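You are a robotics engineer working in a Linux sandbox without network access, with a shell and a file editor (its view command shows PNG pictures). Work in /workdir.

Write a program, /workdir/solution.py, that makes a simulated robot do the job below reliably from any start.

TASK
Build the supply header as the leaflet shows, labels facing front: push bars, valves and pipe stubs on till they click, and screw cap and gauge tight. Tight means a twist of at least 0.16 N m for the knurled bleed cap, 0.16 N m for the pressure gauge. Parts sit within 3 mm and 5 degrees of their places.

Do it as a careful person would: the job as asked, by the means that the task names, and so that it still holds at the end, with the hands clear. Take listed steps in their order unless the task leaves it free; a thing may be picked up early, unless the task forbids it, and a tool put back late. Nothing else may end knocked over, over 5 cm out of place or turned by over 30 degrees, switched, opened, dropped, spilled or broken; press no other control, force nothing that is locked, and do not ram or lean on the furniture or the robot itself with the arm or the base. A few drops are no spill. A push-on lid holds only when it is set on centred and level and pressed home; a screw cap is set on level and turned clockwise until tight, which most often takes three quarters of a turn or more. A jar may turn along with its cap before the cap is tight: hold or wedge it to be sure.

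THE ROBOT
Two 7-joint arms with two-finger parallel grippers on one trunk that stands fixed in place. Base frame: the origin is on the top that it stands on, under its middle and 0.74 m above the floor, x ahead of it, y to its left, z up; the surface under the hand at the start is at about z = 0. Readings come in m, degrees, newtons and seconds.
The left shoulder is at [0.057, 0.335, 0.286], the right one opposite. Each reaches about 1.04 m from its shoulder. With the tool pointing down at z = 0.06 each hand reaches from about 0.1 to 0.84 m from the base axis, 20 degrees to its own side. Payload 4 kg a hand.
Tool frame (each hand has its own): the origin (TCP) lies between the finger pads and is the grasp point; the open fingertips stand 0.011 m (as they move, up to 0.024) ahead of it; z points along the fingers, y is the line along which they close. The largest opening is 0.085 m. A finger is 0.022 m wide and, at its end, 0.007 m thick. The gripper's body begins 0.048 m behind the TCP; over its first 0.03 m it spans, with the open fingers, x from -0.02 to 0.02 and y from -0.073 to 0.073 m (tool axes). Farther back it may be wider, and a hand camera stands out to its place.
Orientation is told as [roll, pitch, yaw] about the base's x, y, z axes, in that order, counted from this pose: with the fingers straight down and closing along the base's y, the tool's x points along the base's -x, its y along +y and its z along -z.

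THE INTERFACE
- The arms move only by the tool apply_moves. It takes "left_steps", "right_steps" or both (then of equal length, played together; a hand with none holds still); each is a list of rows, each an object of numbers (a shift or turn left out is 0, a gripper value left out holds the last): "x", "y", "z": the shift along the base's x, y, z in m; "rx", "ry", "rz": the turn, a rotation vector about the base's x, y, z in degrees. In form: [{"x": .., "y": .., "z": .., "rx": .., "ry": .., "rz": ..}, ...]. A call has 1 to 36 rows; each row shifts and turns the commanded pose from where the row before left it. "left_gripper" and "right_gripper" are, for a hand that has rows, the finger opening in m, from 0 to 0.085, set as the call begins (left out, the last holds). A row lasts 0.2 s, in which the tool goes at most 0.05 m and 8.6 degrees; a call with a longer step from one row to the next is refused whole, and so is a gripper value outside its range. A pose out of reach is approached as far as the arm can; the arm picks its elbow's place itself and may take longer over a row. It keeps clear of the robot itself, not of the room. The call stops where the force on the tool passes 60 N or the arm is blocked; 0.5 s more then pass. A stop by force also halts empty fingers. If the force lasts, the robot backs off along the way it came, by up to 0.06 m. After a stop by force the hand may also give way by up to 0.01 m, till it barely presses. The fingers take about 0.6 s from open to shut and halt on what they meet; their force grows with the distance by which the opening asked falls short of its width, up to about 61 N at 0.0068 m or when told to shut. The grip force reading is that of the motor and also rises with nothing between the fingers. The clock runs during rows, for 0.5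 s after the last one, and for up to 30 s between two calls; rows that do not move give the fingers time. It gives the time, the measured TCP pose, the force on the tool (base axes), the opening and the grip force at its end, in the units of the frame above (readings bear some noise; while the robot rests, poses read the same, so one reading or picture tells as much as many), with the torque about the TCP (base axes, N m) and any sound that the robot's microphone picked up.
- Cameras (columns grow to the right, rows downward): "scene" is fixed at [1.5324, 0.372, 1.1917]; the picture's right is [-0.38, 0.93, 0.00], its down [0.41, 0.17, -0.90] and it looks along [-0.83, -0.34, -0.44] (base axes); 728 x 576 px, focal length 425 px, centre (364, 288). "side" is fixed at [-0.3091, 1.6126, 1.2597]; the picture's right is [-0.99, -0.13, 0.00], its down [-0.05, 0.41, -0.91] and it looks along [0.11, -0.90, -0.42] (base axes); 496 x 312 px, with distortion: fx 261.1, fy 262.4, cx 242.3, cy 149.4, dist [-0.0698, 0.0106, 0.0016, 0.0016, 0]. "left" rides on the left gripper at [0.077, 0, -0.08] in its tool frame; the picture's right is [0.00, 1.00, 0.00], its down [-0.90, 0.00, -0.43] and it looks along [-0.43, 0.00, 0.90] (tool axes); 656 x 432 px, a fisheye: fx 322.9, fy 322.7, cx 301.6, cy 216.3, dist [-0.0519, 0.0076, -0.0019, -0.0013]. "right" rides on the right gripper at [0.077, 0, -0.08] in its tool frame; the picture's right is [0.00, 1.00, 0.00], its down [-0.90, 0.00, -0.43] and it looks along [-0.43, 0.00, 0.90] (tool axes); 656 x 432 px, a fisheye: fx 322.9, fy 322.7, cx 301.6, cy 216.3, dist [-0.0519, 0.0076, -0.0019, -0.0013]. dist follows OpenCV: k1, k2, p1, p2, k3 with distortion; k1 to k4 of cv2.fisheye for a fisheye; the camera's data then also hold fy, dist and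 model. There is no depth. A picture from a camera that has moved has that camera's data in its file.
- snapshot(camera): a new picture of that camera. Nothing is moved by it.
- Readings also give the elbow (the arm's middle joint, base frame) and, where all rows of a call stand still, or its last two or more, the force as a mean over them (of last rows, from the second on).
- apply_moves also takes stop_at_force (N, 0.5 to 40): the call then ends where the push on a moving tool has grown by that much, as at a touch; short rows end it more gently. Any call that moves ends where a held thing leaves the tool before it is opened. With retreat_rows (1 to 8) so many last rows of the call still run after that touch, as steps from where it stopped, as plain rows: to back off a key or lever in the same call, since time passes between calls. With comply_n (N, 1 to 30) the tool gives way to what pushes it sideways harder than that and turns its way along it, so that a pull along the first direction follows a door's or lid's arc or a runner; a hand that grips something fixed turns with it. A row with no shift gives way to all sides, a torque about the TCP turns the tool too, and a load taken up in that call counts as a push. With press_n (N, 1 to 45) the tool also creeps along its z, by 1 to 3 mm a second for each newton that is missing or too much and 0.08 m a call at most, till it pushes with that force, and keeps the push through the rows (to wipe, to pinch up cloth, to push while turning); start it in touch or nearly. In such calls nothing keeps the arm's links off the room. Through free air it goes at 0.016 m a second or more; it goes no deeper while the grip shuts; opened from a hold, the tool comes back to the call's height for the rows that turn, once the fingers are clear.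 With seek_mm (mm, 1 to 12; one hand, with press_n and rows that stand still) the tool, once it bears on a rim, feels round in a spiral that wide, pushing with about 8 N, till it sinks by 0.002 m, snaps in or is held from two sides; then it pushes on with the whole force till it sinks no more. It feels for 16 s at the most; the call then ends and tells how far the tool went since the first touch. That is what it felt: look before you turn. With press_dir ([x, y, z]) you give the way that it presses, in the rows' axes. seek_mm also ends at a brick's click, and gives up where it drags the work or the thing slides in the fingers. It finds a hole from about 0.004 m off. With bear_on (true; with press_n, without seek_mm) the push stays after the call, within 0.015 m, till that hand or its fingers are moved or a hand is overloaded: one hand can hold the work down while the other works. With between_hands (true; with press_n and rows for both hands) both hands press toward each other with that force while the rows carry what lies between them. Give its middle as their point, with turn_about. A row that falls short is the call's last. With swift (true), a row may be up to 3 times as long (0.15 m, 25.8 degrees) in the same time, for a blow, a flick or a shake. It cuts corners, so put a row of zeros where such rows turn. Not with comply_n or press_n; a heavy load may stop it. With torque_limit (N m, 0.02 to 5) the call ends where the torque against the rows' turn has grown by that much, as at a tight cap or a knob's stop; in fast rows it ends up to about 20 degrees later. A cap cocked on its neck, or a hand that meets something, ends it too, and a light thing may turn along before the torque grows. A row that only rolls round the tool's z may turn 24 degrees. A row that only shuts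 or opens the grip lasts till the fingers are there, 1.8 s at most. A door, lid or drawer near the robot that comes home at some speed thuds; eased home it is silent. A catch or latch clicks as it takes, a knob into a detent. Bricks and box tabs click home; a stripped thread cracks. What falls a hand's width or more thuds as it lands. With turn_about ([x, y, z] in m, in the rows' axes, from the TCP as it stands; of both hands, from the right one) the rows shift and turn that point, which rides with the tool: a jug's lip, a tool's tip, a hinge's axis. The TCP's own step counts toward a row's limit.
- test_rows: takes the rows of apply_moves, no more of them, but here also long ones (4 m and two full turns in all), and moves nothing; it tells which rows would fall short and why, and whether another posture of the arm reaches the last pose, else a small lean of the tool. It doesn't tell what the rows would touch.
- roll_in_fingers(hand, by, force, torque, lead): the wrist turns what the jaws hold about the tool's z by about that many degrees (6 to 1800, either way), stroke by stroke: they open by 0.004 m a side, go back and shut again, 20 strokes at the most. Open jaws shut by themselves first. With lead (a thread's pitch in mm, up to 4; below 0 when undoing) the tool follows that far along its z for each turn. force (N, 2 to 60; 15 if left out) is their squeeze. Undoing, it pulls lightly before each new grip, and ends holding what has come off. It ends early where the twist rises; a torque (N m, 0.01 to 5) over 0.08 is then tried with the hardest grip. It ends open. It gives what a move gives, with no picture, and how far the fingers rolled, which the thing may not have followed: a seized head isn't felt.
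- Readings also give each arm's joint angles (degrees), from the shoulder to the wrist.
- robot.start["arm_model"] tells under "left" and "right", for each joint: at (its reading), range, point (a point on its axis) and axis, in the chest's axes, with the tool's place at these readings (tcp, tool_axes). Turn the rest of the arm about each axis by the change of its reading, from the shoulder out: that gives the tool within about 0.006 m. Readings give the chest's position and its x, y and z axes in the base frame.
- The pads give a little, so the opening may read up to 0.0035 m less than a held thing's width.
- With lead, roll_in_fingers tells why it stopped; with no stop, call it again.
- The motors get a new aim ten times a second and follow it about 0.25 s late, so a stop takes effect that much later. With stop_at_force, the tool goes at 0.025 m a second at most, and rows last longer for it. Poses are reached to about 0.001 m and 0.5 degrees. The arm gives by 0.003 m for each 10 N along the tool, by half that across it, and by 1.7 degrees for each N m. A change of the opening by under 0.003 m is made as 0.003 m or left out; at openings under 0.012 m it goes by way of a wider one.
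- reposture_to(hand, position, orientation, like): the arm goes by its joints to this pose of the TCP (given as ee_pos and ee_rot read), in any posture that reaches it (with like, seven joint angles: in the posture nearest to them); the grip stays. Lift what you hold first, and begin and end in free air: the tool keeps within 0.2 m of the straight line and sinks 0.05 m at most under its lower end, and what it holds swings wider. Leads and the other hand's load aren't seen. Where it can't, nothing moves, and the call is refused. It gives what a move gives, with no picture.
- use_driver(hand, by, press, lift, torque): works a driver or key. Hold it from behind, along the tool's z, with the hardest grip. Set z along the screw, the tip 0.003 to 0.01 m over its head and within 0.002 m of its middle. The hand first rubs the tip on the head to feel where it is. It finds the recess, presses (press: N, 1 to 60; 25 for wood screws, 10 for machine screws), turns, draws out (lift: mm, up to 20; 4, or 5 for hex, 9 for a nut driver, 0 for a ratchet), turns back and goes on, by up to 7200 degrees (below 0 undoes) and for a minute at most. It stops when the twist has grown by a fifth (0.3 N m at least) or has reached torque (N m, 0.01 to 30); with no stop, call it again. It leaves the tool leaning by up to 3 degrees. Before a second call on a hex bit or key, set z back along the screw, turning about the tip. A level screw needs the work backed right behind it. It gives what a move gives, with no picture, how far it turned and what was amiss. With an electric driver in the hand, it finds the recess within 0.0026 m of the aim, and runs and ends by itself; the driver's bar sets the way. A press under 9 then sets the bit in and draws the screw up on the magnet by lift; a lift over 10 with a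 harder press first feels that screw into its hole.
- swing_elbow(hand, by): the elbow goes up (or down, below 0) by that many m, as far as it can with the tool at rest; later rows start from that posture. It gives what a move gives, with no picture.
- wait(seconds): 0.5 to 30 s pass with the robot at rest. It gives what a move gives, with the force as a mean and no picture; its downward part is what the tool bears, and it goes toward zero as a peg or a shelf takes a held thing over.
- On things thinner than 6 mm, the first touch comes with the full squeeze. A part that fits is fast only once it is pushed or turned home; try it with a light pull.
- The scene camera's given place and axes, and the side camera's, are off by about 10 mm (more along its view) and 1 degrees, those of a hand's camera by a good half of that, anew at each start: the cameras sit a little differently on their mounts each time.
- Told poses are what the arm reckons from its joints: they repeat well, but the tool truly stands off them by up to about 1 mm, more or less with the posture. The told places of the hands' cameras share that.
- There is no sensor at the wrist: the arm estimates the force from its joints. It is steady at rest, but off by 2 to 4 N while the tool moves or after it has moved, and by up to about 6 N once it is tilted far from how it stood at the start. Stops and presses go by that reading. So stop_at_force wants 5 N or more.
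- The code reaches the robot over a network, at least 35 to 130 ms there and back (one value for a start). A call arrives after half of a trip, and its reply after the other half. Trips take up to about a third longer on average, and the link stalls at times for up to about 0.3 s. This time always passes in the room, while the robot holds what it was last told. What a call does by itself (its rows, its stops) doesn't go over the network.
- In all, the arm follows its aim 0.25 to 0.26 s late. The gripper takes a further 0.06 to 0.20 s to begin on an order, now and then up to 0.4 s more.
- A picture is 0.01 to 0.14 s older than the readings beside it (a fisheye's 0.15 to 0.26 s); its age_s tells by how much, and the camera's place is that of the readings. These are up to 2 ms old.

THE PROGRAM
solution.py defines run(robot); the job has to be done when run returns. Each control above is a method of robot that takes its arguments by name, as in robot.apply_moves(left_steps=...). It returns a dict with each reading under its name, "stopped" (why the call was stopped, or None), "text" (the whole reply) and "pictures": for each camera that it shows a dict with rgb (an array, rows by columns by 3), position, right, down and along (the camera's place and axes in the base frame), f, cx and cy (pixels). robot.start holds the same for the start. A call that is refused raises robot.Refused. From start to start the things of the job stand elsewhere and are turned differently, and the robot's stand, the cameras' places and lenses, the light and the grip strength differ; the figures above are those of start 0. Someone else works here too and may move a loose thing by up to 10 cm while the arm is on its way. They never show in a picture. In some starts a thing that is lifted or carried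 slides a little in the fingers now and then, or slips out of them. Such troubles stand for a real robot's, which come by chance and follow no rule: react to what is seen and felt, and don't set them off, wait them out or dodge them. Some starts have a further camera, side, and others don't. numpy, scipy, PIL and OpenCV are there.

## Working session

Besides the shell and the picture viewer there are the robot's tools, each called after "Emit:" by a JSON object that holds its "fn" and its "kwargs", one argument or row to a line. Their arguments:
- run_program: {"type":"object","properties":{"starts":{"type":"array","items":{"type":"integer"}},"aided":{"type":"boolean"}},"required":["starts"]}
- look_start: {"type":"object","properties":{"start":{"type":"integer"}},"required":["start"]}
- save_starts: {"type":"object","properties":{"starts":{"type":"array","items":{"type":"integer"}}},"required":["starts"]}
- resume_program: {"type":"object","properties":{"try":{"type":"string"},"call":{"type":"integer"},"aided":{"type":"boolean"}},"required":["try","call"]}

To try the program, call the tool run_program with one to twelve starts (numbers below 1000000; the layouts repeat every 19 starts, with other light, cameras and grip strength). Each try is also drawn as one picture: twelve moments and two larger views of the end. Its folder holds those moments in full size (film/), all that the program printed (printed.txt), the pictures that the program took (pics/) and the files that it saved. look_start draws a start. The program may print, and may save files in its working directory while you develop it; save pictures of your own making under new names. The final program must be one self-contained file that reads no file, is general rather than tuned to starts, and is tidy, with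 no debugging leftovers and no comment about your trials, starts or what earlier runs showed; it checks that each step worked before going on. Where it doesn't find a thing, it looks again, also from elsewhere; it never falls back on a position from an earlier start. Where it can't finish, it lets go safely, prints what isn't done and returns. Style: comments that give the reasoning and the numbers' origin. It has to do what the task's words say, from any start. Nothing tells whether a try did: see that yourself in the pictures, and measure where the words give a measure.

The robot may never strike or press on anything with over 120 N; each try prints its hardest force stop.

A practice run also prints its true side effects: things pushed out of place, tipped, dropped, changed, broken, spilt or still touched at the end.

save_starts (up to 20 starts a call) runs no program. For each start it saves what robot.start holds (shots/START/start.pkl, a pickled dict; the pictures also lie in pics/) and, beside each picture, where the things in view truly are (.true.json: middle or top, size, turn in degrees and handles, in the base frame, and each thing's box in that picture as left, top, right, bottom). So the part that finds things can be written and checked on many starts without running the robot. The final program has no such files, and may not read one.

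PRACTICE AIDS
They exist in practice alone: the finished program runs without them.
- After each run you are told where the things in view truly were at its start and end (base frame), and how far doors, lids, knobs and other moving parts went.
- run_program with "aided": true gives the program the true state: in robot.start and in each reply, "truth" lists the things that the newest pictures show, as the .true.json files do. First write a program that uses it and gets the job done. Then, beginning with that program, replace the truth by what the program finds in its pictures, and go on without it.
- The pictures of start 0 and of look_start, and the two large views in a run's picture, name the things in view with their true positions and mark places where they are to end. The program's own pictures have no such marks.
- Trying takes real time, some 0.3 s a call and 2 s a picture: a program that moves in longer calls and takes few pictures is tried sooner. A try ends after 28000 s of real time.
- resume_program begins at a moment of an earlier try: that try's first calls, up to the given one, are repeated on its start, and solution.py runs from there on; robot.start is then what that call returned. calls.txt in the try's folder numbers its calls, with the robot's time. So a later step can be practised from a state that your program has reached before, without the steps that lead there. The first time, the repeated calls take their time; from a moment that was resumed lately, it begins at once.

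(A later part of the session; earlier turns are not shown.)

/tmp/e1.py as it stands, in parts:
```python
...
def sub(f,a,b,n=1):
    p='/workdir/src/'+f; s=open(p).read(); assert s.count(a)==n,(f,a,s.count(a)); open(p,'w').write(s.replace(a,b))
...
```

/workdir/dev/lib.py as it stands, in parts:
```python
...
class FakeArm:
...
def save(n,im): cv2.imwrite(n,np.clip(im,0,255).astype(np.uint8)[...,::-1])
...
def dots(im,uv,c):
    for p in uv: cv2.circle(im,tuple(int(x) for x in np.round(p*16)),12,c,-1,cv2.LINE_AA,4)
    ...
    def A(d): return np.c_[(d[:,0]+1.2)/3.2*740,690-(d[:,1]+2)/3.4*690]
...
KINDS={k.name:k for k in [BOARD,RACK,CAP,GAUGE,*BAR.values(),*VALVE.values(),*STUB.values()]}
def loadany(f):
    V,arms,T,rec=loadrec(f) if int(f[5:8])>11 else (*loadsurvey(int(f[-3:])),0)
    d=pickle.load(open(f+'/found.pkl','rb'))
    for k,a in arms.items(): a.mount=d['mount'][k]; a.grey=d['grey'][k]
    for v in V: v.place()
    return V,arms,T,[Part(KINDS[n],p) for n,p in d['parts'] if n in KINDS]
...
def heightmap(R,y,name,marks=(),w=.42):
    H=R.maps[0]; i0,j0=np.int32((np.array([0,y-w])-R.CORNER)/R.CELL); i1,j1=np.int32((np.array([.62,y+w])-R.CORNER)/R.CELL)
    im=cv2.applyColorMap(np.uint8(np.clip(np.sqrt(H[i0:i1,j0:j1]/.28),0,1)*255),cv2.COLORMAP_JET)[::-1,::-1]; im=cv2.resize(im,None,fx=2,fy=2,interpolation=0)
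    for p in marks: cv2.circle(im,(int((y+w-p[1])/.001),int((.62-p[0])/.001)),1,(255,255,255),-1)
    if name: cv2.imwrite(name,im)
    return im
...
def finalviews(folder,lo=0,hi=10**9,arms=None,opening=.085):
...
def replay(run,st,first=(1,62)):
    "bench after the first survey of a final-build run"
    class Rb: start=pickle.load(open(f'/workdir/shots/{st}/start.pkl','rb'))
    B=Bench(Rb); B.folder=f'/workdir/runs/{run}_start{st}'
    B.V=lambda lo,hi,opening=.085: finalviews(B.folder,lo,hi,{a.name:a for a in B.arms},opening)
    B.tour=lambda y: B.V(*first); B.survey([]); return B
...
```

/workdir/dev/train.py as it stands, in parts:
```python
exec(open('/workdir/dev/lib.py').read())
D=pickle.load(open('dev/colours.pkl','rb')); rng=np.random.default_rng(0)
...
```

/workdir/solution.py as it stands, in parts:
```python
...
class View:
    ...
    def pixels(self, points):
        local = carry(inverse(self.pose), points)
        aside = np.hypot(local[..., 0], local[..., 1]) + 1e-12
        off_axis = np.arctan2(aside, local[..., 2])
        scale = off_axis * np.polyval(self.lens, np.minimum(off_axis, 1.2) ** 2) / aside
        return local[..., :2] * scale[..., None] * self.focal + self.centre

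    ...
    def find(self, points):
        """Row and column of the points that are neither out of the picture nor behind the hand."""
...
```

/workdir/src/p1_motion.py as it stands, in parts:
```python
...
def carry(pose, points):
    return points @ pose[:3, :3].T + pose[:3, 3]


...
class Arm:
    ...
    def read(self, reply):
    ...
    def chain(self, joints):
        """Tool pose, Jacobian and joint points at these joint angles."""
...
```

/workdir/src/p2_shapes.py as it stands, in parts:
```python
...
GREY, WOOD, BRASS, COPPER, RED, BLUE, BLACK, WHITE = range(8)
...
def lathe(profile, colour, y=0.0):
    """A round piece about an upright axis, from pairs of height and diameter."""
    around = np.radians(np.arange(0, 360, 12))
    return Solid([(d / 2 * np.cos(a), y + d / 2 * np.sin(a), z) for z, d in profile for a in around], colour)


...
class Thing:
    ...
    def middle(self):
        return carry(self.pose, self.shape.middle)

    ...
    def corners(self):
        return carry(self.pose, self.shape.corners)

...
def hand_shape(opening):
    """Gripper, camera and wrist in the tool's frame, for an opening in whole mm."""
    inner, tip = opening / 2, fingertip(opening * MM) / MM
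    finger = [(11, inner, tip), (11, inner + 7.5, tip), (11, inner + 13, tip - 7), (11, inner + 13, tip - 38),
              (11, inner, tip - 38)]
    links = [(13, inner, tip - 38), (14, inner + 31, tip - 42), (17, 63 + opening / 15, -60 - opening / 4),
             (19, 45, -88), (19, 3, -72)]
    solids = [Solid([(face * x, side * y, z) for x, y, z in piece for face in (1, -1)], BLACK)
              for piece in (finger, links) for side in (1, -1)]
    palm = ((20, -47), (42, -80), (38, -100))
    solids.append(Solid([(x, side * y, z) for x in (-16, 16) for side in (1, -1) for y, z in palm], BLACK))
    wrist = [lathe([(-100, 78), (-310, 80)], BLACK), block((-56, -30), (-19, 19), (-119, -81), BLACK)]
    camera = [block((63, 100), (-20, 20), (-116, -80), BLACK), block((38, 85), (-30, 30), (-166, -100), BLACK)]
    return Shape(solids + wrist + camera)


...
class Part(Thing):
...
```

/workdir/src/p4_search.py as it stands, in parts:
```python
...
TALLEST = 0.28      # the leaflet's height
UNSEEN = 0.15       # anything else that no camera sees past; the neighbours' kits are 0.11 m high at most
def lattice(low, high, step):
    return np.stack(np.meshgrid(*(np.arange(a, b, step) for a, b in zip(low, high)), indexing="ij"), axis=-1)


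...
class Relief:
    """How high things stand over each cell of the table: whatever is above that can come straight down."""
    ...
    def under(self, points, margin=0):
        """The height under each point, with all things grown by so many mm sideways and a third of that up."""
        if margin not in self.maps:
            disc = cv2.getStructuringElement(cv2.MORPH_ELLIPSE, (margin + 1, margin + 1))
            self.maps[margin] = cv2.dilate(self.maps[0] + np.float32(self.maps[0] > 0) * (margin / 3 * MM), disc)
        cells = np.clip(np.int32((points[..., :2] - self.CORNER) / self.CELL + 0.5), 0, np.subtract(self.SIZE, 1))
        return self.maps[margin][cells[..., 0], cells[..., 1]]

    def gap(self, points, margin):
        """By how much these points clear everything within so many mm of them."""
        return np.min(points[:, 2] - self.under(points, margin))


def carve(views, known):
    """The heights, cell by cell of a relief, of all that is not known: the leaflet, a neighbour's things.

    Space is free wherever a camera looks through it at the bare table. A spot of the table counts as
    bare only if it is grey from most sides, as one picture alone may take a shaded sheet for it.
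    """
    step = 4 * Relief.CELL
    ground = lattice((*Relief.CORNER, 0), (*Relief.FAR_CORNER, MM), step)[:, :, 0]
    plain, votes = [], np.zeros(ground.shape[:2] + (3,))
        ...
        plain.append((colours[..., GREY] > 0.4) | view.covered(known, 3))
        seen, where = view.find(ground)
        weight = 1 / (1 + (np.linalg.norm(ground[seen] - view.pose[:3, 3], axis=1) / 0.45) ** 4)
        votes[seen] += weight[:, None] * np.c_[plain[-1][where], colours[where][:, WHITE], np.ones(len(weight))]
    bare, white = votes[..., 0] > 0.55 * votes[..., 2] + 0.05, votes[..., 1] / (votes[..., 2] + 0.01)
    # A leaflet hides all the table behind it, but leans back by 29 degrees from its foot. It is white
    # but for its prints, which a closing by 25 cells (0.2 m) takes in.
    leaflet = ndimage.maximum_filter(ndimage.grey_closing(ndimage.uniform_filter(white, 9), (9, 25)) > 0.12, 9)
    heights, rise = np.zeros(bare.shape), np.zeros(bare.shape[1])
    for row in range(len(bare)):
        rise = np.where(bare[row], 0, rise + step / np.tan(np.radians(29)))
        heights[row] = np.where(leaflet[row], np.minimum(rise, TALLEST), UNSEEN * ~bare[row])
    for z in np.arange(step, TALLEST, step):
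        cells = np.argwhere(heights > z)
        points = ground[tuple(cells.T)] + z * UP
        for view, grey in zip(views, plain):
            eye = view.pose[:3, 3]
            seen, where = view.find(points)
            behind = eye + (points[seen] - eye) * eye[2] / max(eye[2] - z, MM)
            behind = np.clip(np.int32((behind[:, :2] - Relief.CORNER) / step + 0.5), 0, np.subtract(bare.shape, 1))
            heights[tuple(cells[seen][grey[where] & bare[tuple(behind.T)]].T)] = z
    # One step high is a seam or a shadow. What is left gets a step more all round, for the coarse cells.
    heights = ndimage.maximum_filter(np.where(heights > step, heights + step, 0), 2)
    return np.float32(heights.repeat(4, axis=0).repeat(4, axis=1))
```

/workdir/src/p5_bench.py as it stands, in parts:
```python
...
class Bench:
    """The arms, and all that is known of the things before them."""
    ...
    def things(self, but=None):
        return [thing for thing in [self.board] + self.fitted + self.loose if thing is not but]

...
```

View /workdir/runs/031_start277/film.png

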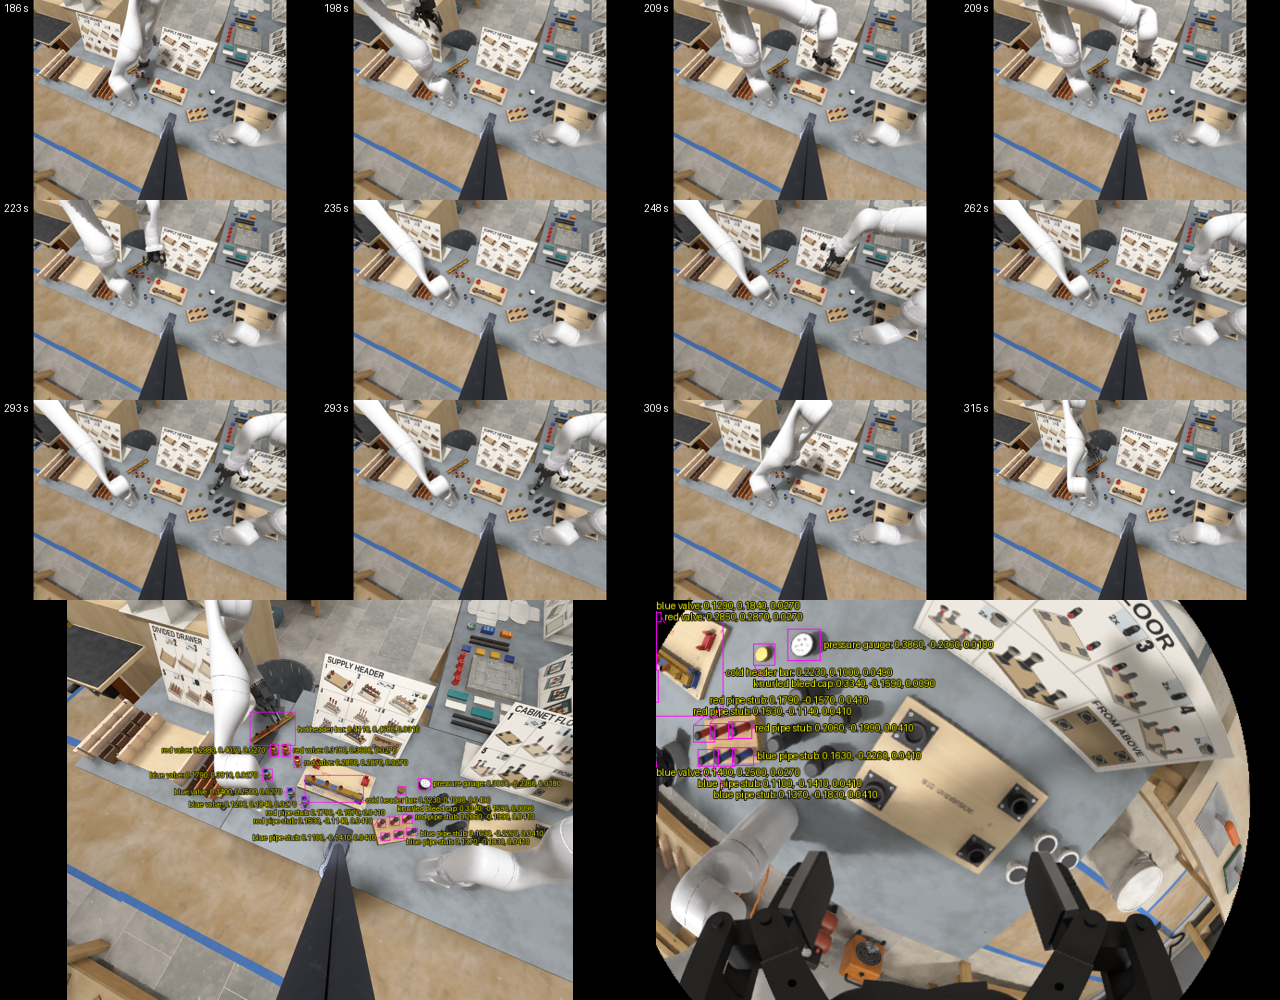

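```bash
cd /workdir; export OMP_NUM_THREADS=1 OPENBLAS_NUM_THREADS=1
cat > /tmp/h6.py <<'EOF'
exec(open('/workdir/dev/lib.py').read())
B=replay('028',277,(1,66))
pickle.dump(([(p.kind.name,p.pose) for p in B.things()],{a.name:(a.mount,a.grey) for a in B.arms},B.clutter),open('/tmp/b277.pkl','wb'))
V=B.V(123,182); H2=carve(V,B.things()); pickle.dump(H2,open('/tmp/b277h2.pkl','wb'))
EOF
cat > /tmp/h7.py <<'EOF'
exec(open('/workdir/dev/lib.py').read())
def bench277(second=False):
    class Rb: start=pickle.load(open('/workdir/shots/277/start.pkl','rb'))
    B=Bench(Rb); T,A,H=pickle.load(open('/tmp/b277.pkl','rb')); T=[Part(KINDS[n],p) for n,p in T]; B.board,B.loose,B.clutter=T[0],T[1:],H
    for a in B.arms: a.mount,a.grey=A[a.name]
    if second: B.clutter=pickle.load(open('/tmp/b277h2.pkl','rb'))
    return B
if __name__=='__main__':
    ims=[]
    for second in (0,1):
        B=bench277(second); arm=B.arms[1]; tool,_,pts=arm.chain(np.radians([-20.5,57.1,24.7,81.1,-34.4,88.2,-6.0])); print(tool[:3,3].round(3),pts.round(3).tolist())
        R=Relief(B.feet,B.clutter); P_=carry(tool,hand_shape(16).skin); P_=P_[P_[:,2]>.12]
        print([ (m,round(R.gap(P_,m)*1e3)) for m in (0,2,6,12,24,36,50)])
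        ims.append(heightmap(R,.45,None,list(P_)))
        ims[-1]=np.ascontiguousarray(ims[-1])
        for x in np.arange(.44,.62,.02): print(round(x,2),[int(R.under(np.array([x,y,0]))*1e3) for y in np.arange(.6,.78,.016)])
    cv2.imwrite('/tmp/a.png',np.hstack(ims))
EOF
time python3 /tmp/h6.py; python3 /tmp/h7.py
```

```text
[0.441 0.463 0.064] [[0.06, 0.33, 0.158], [0.058, 0.335, 0.286], [0.221, 0.403, 0.4], [0.39, 0.46, 0.512], [0.484, 0.581, 0.37], [0.53, 0.644, 0.299], [0.482, 0.546, 0.172]]
[(0, 88), (2, 88), (6, 86), (12, 83), (24, 71), (36, 67), (50, 37)]
0.44 [0, 0, 24, 0, 0, 109, 109, 109, 109, 109, 109, 109]
0.46 [0, 0, 24, 0, 0, 0, 137, 152, 152, 152, 152, 152]
0.48 [0, 0, 32, 24, 0, 0, 0, 24, 0, 166, 166, 181]
0.5 [0, 0, 40, 24, 0, 0, 0, 0, 224, 51, 224, 224]
0.52 [0, 0, 40, 32, 0, 0, 0, 0, 0, 80, 253, 253]
0.54 [0, 0, 48, 40, 32, 0, 0, 0, 0, 0, 282, 288]
0.56 [0, 0, 40, 40, 32, 24, 0, 0, 0, 0, 0, 288]
0.58 [0, 0, 0, 0, 0, 0, 0, 0, 0, 0, 0, 288]
0.6 [0, 0, 0, 0, 0, 0, 0, 0, 0, 0, 36, 288]
[0.441 0.463 0.064] [[0.06, 0.33, 0.158], [0.058, 0.335, 0.286], [0.221, 0.403, 0.4], [0.39, 0.46, 0.512], [0.484, 0.581, 0.37], [0.53, 0.644, 0.299], [0.482, 0.546, 0.172]]
[(0, 113), (2, 112), (6, 82), (12, 67), (24, 55), (36, 51), (50, 23)]
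0.44 [0, 0, 0, 0, 94, 109, 109, 109, 109, 109, 109, 109]
0.46 [0, 0, 0, 0, 0, 137, 152, 152, 152, 152, 152, 152]
0.48 [0, 0, 0, 0, 0, 0, 166, 181, 181, 181, 181, 181]
0.5 [0, 0, 0, 32, 0, 0, 0, 210, 224, 224, 224, 224]
0.52 [0, 0, 36, 40, 24, 0, 0, 0, 238, 253, 253, 253]
0.54 [0, 0, 64, 64, 48, 0, 0, 0, 0, 0, 288, 288]
0.56 [0, 0, 48, 48, 48, 0, 0, 0, 0, 0, 288, 288]
0.58 [0, 0, 24, 0, 24, 0, 0, 0, 0, 0, 0, 0]
0.6 [0, 0, 0, 0, 0, 0, 0, 0, 22, 22, 22, 36]
real	2m11.183s
user	2m8.539s
sys	0m2.432s
```

View /tmp/a.png

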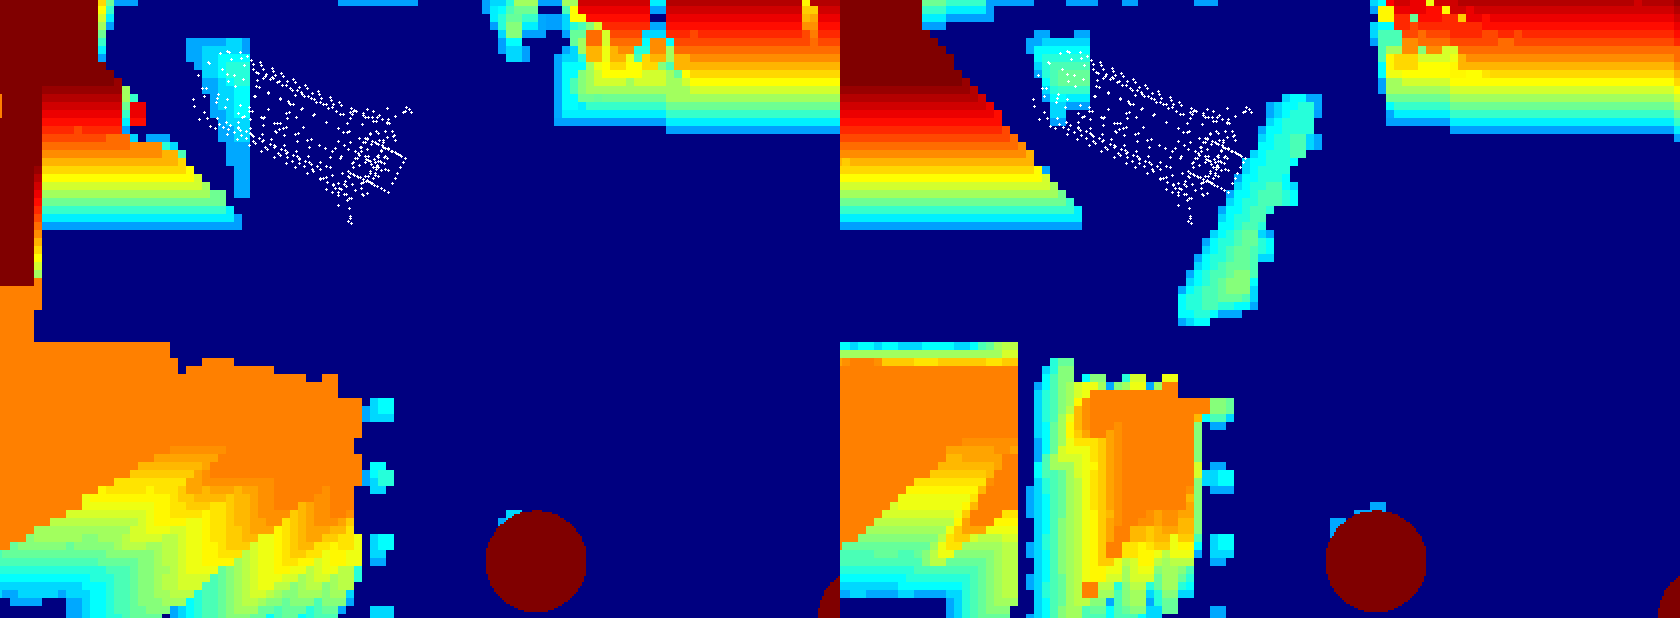

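```bash
cd /workdir; md5sum solution.py; export OMP_NUM_THREADS=1 OPENBLAS_NUM_THREADS=1
cat > /tmp/h8.py <<'EOF'
exec(open('/tmp/h7.py').read().split("if __name__")[0])
B=bench277(); V=finalviews('runs/028_start277',1,200,{a.name:a for a in B.arms})
line=lambda a,b: np.linspace(a,b,25)
y=.635; pts=np.vstack([line((.39,y,0),(.545,y,.28)),line((.545,y,.28),(.545,y+.3,.28)),line((.39,y,0),(.39,y+.3,0))])
ims=[]
for v in V:
    if v.n in (39,44,48,53,58,65,110,123,127,132,136,140,199):
        seen,w=v.find(pts)
        if seen[:25].sum()<6: continue
        im=np.ascontiguousarray(np.clip(v.image,0,255).astype(np.uint8)); dots(im,v.pixels(pts[seen]),(255,0,255)); cv2.putText(im,str(v.n),(3,18),0,.7,(255,255,0),2); ims.append(im); print(v.n,v.pose[:3,3].round(2),seen[:25].sum())
ims=ims[:6]
while len(ims)%2: ims.append(ims[0]*0)
save('/tmp/a.png',np.vstack([np.hstack(ims[i:i+2]) for i in range(0,len(ims),2)]))
EOF
python3 /tmp/h8.py
```

```text
fecc53d72cc8011fc82652e34ed73c15  solution.py
39 [0.3  0.37 0.31] 10
48 [0.42 0.14 0.33] 8
53 [0.38 0.36 0.32] 10
58 [0.29 0.34 0.31] 7
136 [0.42 0.48 0.35] 17
199 [0.29 0.38 0.31] 10
```

View /tmp/a.png

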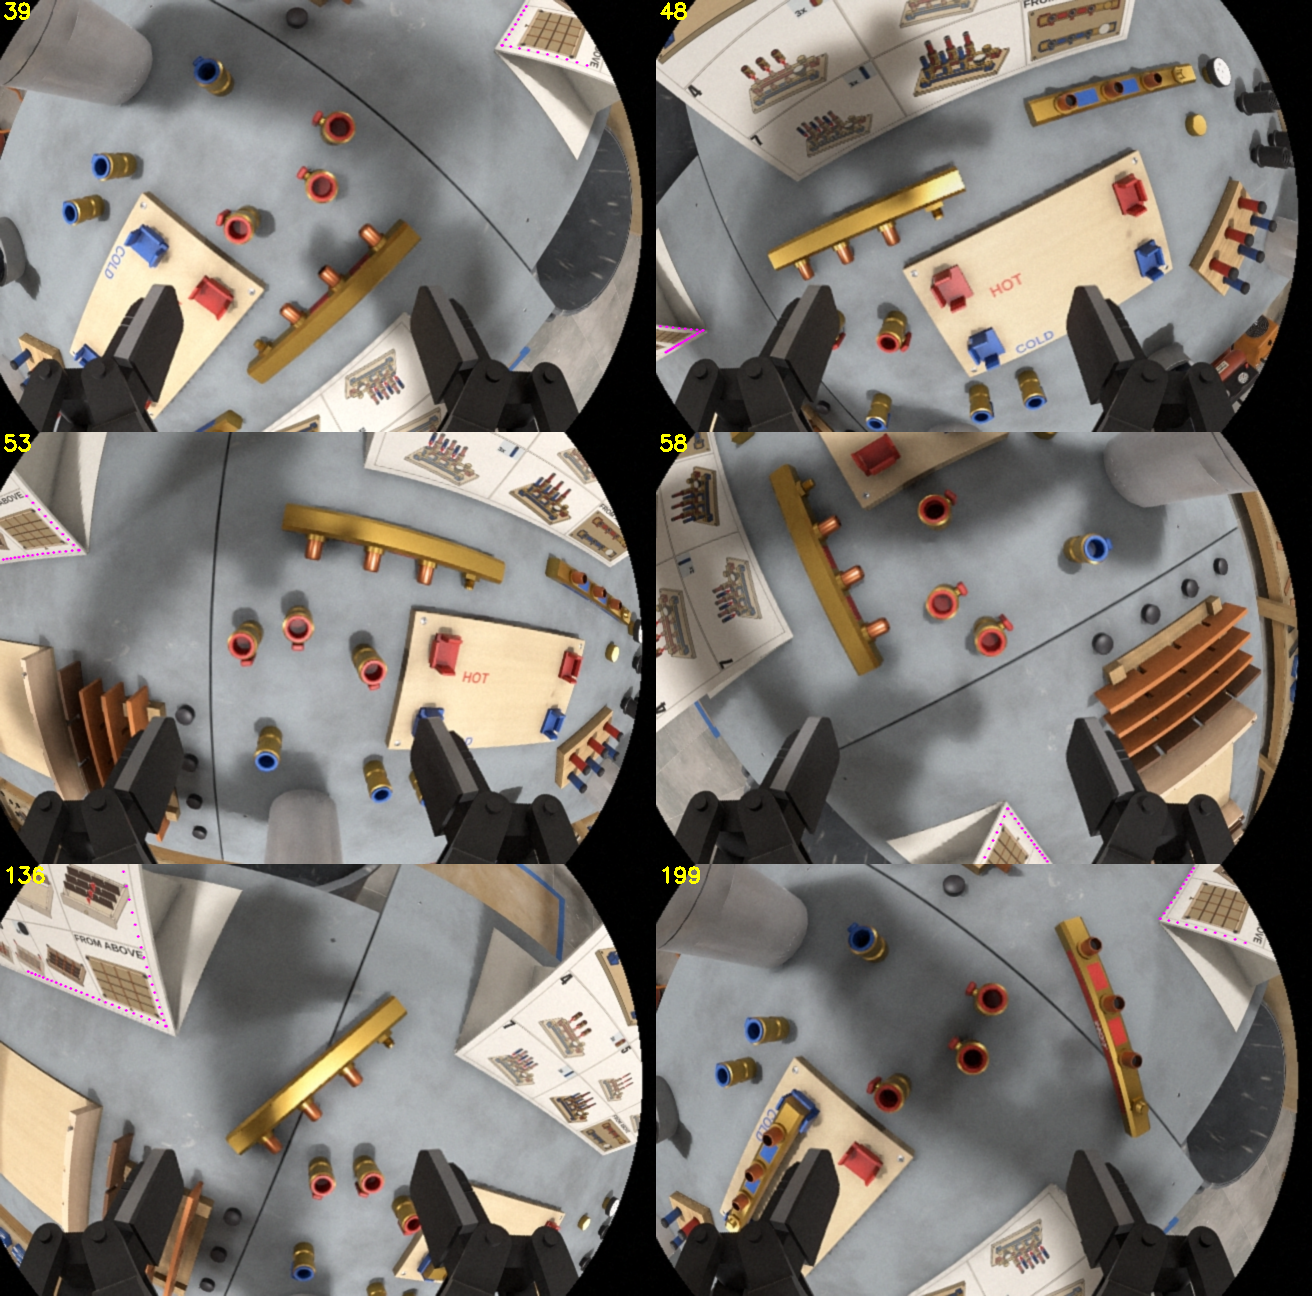

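```bash
cd /workdir; export OMP_NUM_THREADS=1 OPENBLAS_NUM_THREADS=1
cat > /tmp/h9.py <<'EOF'
exec(open('/tmp/e1.py').read().split('# --- motion')[0])
sub('p4_search.py','''    heights, rise = np.zeros(bare.shape), np.zeros(bare.shape[1])
''','''    heights, rise, climb = np.zeros(bare.shape), np.zeros(bare.shape[1]), step / np.tan(np.radians(29))
''')
sub('p4_search.py','''rise + step / np.tan(np.radians(29)))
''','''rise + climb)
''')
sub('p4_search.py','''    # One step high is a seam or a shadow.''','''    # A leaflet's upper corners overhang table that is seen from the side, and so have been carved away.
    # Its slope is carried on from its foot, from 0.05 m up: lower down, that may be a shadow beside a part.
    patches = ndimage.label(leaflet & (heights > step))[0]
    sheets = np.isin(patches, patches[leaflet & (heights > UNSEEN)])
    slope = climb * np.cumsum(np.maximum.accumulate(sheets), axis=0)
    heights = np.maximum(heights, slope * ((slope > 0.05) & (slope < TALLEST + climb)))
    # One step high is a seam or a shadow.''')
sub('p2_shapes.py','''    wrist = [lathe([(-100, 78), (-310, 80)], BLACK)''','''    # The wrist's bending joint is 310 mm behind the TCP, and its housing reaches about its radius farther.
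    wrist = [lathe([(-100, 78), (-350, 80)], BLACK)''')
EOF
python3 /tmp/h9.py; ls -d runs/*/found.pkl | wc -l; ls -d runs/*/found.pkl | sed 's/runs.//;s/.found.pkl//' | tr '\n' ' '
cat > /tmp/h10.py <<'EOF'
exec(open('/tmp/h7.py').read().split("if __name__")[0])
ims=[]
for lo,hi in((1,66),(123,182)):
    B=bench277(); V=B_V=finalviews('runs/028_start277',lo,hi,{a.name:a for a in B.arms}); t=time.time(); H=carve(V,B.things()); print(time.time()-t)
    if lo==1: pickle.dump(H,open('/tmp/b277new.pkl','wb'))
    arm=B.arms[1]; tool,_,pts=arm.chain(np.radians([-20.5,57.1,24.7,81.1,-34.4,88.2,-6.0]))
    R=Relief(B.feet,H); P_=carry(tool,hand_shape(16).skin); P_=P_[P_[:,2]>.12]
    print([(m,round(R.gap(P_,m)*1e3)) for m in (0,2,6,12,24,36,50)])
    ims.append(heightmap(R,.15,None,list(P_),w=.75))
cv2.imwrite('/tmp/a.png',np.vstack(ims))
EOF
python3 /tmp/h10.py
```

```text
21
011_start101 013_start114 013_start115 013_start116 013_start117 013_start118 013_start119 013_start120 013_start121 013_start122 013_start123 013_start124 014_start118 015_start130 016_start133 016_start145 016_start146 016_start147 016_start148 016_start150 016_start151 4.907293796539307
[(0, -75), (2, -90), (6, -106), (12, -137), (24, -169), (36, -181), (50, -186)]
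5.699784994125366
[(0, -75), (2, -90), (6, -106), (12, -137), (24, -169), (36, -181), (50, -186)]
```

View /tmp/a.png

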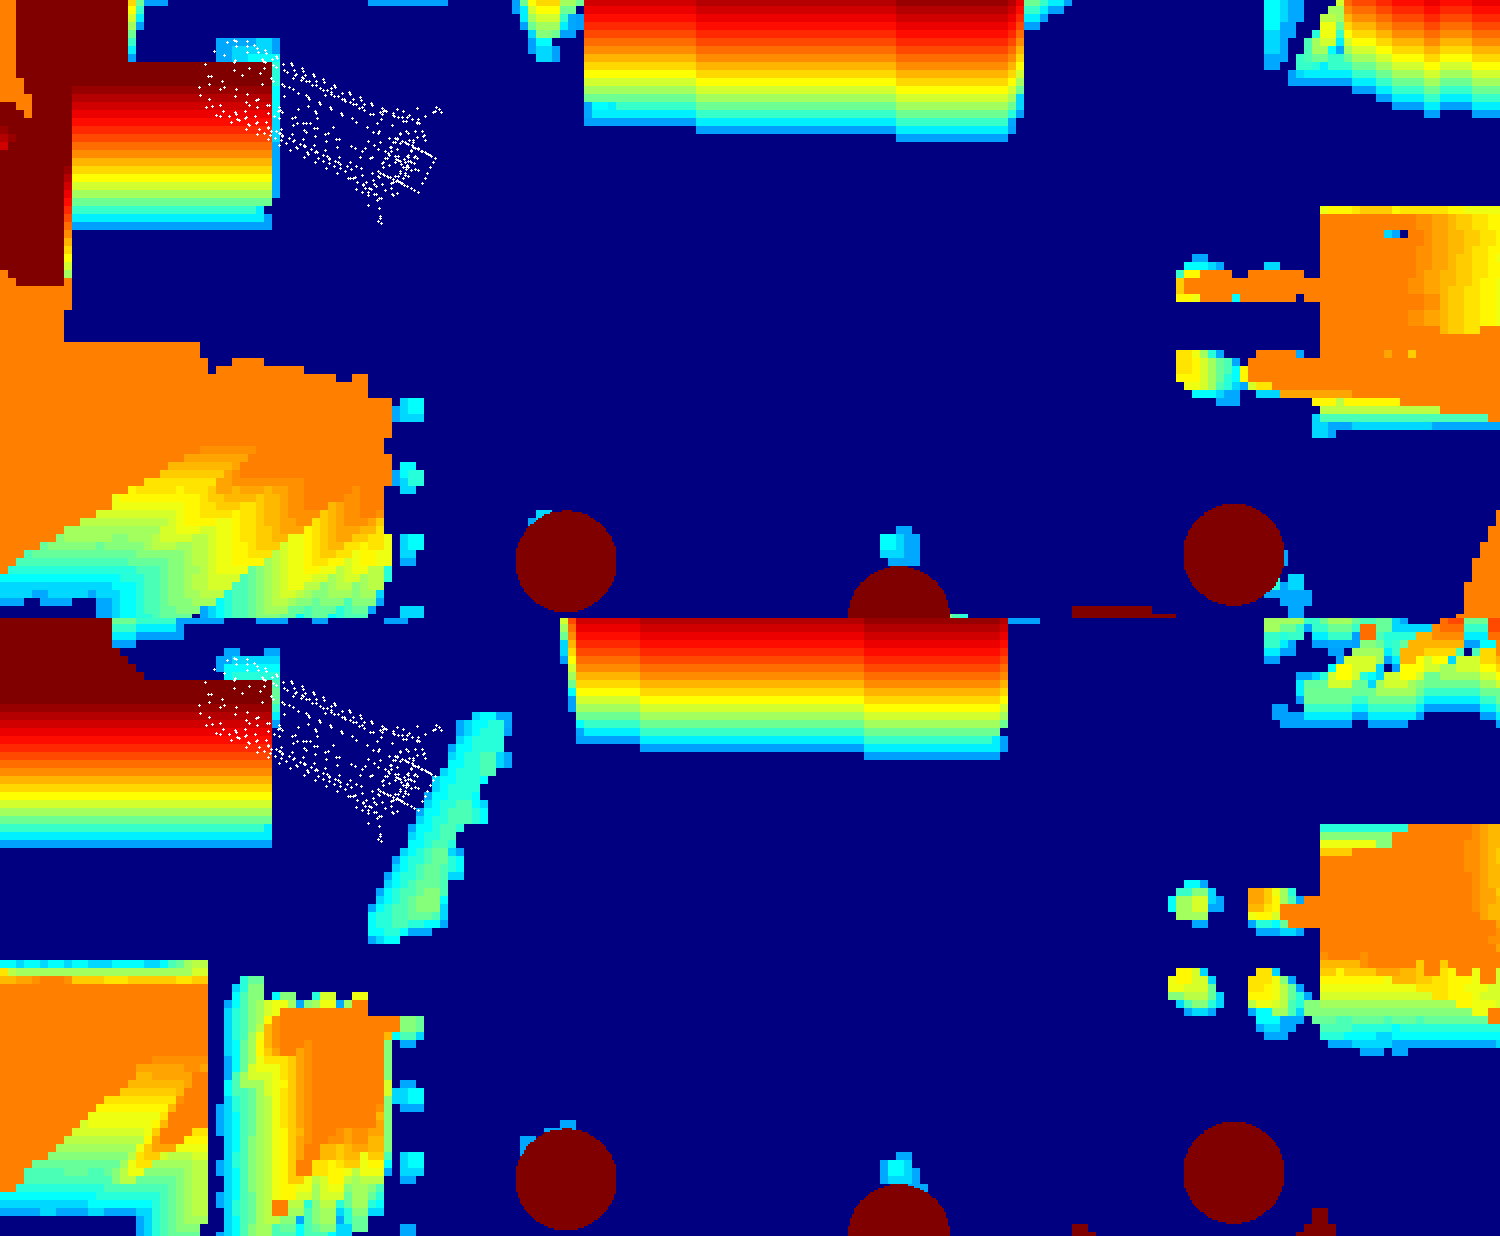

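```bash
cd /workdir; export OMP_NUM_THREADS=1 OPENBLAS_NUM_THREADS=1
cat > /tmp/h11.py <<'EOF'
exec(open('/tmp/e1.py').read().split('# --- motion')[0])
sub('p4_search.py','''    patches = ndimage.label(leaflet & (heights > step))[0]
''','''    leaflet &= ground[..., 0] > 0.25    # they stand beyond the work; anything white this side of it is the floor
    patches = ndimage.label(leaflet & (heights > step))[0]
''')
EOF
python3 /tmp/h11.py
cat > /tmp/h12.py <<'EOF'
exec(open('/workdir/dev/lib.py').read())
src=open('/workdir/dev/keep/src_027/p4_search.py').read(); exec(src[src.index('def carve'):].replace('def carve','def carve_old'))
half=int(sys.argv[1]); out={}
for f in sorted(glob.glob('runs/01[3-6]*/found.pkl'))[half::2]:
    f=f[:-10]
    try: V,arms,T,found=loadany(f)
    except Exception as e: print(f,'skip',repr(e)); continue
    V=V[:12]; A,N=carve_old(V,found),carve(V,found); y=found[0].middle[1]
    cells=lattice(Relief.CORNER,Relief.FAR_CORNER,Relief.CELL); add=(N>A+.02)&(np.abs(cells[...,1]-y)<.45)
    xy=np.vstack([p.corners[:,:2] for p in found]); d=np.linalg.norm(cells[add][::7,None]-xy[None,::5],axis=-1).min() if add.any() else 9
    print(f,'y',round(y,2),'added',add.sum(),'min x',cells[add][:,0].min().round(3) if add.any() else None,'nearest part',round(d,3),flush=True)
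    out[f]=(A,N,y,[(p.kind.name,p.pose) for p in found])
pickle.dump(out,open(f'/tmp/maps{half}.pkl','wb'))
EOF
(python3 /tmp/h12.py 0 > /tmp/o0.txt 2>&1 &  python3 /tmp/h12.py 1 > /tmp/o1.txt 2>&1; wait); cat /tmp/o0.txt /tmp/o1.txt
cat > /tmp/h13.py <<'EOF'
exec(open('/workdir/dev/lib.py').read())
D={**pickle.load(open('/tmp/maps0.pkl','rb')),**pickle.load(open('/tmp/maps1.pkl','rb'))}; ims=[]
for f,(A,N,y,parts) in sorted(D.items()):
    im=heightmap(Relief([Part(KINDS[n],p) for n,p in parts],N),y,None,w=.58); im=cv2.resize(im,None,fx=.33,fy=.33,interpolation=cv2.INTER_AREA); cv2.putText(im,f[-3:],(160,195),0,.5,(255,255,255)); ims.append(im[:204,:382])
while len(ims)%4: ims.append(ims[0]*0)
cv2.imwrite('/tmp/a.png',np.vstack([np.hstack(ims[i:i+4]) for i in range(0,len(ims),4)]))
EOF
python3 /tmp/h13.py
```

```text
runs/013_start114 y 0.3 added 0 min x None nearest part 9
runs/013_start116 y 0.4 added 0 min x None nearest part 9
runs/013_start118 y 0.3 added 0 min x None nearest part 9
runs/013_start120 y 0.1 added 0 min x None nearest part 9
runs/013_start122 y 0.1 added 0 min x None nearest part 9
runs/013_start124 y 0.1 added 0 min x None nearest part 9
runs/015_start130 y 0.2 added 0 min x None nearest part 9
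runs/016_start145 y 0.3 added 0 min x None nearest part 9
runs/016_start147 y 0.4 added 0 min x None nearest part 9
runs/016_start150 y 0.3 added 0 min x None nearest part 9
runs/013_start115 y 0.4 added 0 min x None nearest part 9
runs/013_start117 y 0.3 added 0 min x None nearest part 9
runs/013_start119 y 0.4 added 0 min x None nearest part 9
runs/013_start121 y 0.3 added 0 min x None nearest part 9
runs/013_start123 y 0.4 added 0 min x None nearest part 9
runs/014_start118 y 0.3 added 0 min x None nearest part 9
runs/016_start133 y 0.3 added 0 min x None nearest part 9
runs/016_start146 y 0.3 added 0 min x None nearest part 9
runs/016_start148 y 0.05 added 0 min x None nearest part 9
runs/016_start151 y 0.4 added 0 min x None nearest part 9
```

View /tmp/a.png

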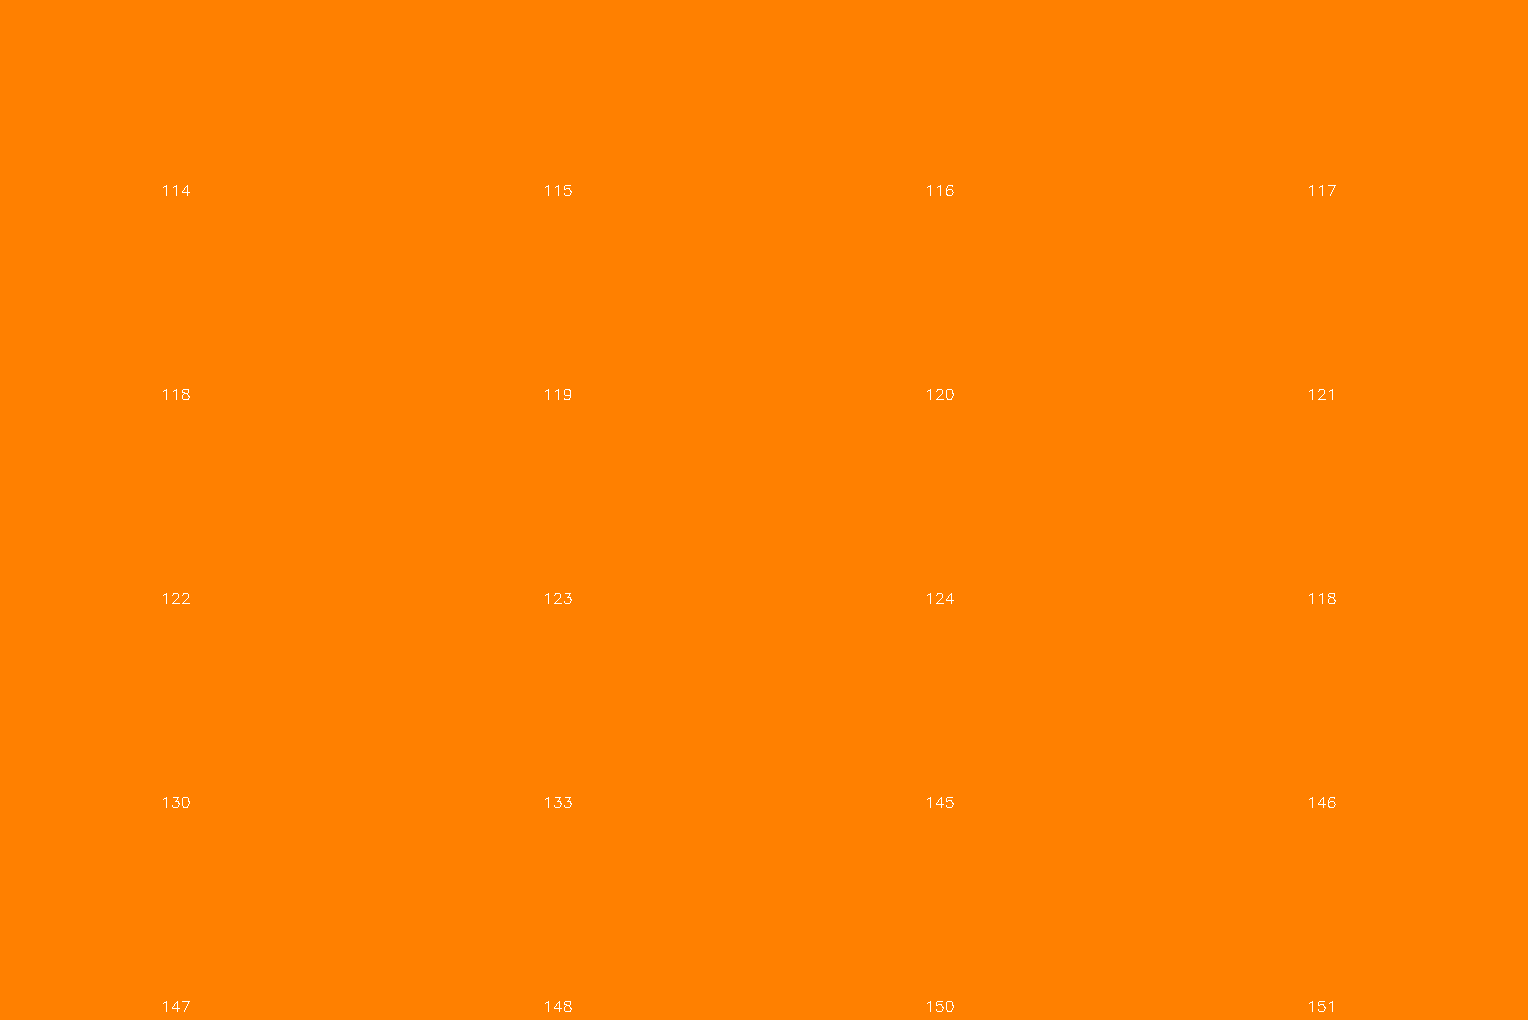

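Emit:
{"fn": "save_starts", "kwargs": {
  "starts": [267,268,269,270,271,272,273,274,275,276,278]
}}

```text
shots/267: start.pkl, pics/000_scene.true.json, pics/000_right.true.json, pics/000_left.true.json, pics/000_side.true.json
shots/268: start.pkl, pics/000_scene.true.json, pics/000_right.true.json, pics/000_left.true.json
shots/269: start.pkl, pics/000_scene.true.json, pics/000_right.true.json, pics/000_left.true.json
shots/270: start.pkl, pics/000_scene.true.json, pics/000_right.true.json, pics/000_left.true.json, pics/000_side.true.json
shots/271: start.pkl, pics/000_scene.true.json, pics/000_right.true.json, pics/000_left.true.json, pics/000_side.true.json
shots/272: start.pkl, pics/000_scene.true.json, pics/000_right.true.json, pics/000_left.true.json, pics/000_side.true.json
shots/273: start.pkl, pics/000_scene.true.json, pics/000_right.true.json, pics/000_left.true.json, pics/000_side.true.json
shots/274: start.pkl, pics/000_scene.true.json, pics/000_right.true.json, pics/000_left.true.json, pics/000_side.true.json
shots/275: start.pkl, pics/000_scene.true.json, pics/000_right.true.json, pics/000_left.true.json, pics/000_side.true.json
shots/276: start.pkl, pics/000_scene.true.json, pics/000_right.true.json, pics/000_left.true.json, pics/000_side.true.json
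shots/278: start.pkl, pics/000_scene.true.json, pics/000_right.true.json, pics/000_left.true.json
```

```bash
cd /workdir; ls runs/013_start114; export OMP_NUM_THREADS=1 OPENBLAS_NUM_THREADS=1
cat > /tmp/h12.py <<'EOF'
exec(open('/workdir/dev/lib.py').read())
src=open('/workdir/dev/keep/src_027/p4_search.py').read(); exec(src[src.index('def carve'):].replace('def carve','def carve_old'))
half=int(sys.argv[1]); out={}
for st in [268,272,276,277,267,269,270,274,275,278][half::2]:
    ns=sorted(int(f.split('/')[-1][:3]) for f in glob.glob(f'runs/028_start{st}/pics/*.png') if '/000_' not in f); hi=ns[11]
    B=replay('028',st,(1,hi)); found=B.things(); V=B.V(1,hi); A,N=carve_old(V,found),B.clutter; y=found[0].middle[1]
    cells=lattice(Relief.CORNER,Relief.FAR_CORNER,Relief.CELL); add=(N>A+.02)&(np.abs(cells[...,1]-y)<.45)
    xy=np.vstack([p.corners[:,:2] for p in found]); d=np.linalg.norm(cells[add][::7,None]-xy[None,::5],axis=-1).min() if add.any() else 9
    print(st,len(V),len(B.loose),'y',round(y,2),'added',add.sum(),'min x',cells[add][:,0].min().round(3) if add.any() else None,'nearest part',round(d,3),flush=True)
    out[str(st)]=(A,N,y,[(p.kind.name,p.pose) for p in found])
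    pickle.dump(out,open(f'/tmp/maps{half}.pkl','wb'))
EOF
(python3 /tmp/h12.py 0 > /tmp/o0.txt 2>&1 &  python3 /tmp/h12.py 1 > /tmp/o1.txt 2>&1; wait); cat /tmp/o0.txt /tmp/o1.txt; sed -i 's/fx=.33,fy=.33/fx=.44,fy=.44/; s/im\[:204,:382\]/im[:272,:510]/; s/%4/%3/; s/i+4/i+3/; s/len(ims),4/len(ims),3/; s/(160,195)/(230,262)/' /tmp/h13.py; python3 /tmp/h13.py
```

```text
calls.txt
film.png
found.pkl
log.txt
printed.txt
rec.pkl
solution.py
trace.txt
Still running in the background as job /tmp/bash_jobs.1000/c4d60a40cfcc (pid 5530).
```

```bash
cat /tmp/o0.txt /tmp/o1.txt; cat /tmp/bash_jobs.1000/c4d60a40cfcc/stderr
```

```text
268 12 17 y 0.4 added 5600 min x 0.532 nearest part 0.087
276 12 17 y 0.1 added 4968 min x 0.524 nearest part 0.069
267 12 17 y 0.4 added 5328 min x 0.548 nearest part 0.116
270 12 17 y 0.3 added 4736 min x 0.556 nearest part 0.12
275 12 17 y 0.4 added 7488 min x 0.54 nearest part 0.11
272 12 17 y 0.1 added 4908 min x 0.58 nearest part 0.152
277 12 17 y 0.1 added 11304 min x 0.508 nearest part 0.089
269 12 17 y 0.3 added 8232 min x 0.548 nearest part 0.091
274 12 17 y 0.1 added 9424 min x 0.524 nearest part 0.088
278 12 17 y 0.3 added 6608 min x 0.516 nearest part 0.073
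```

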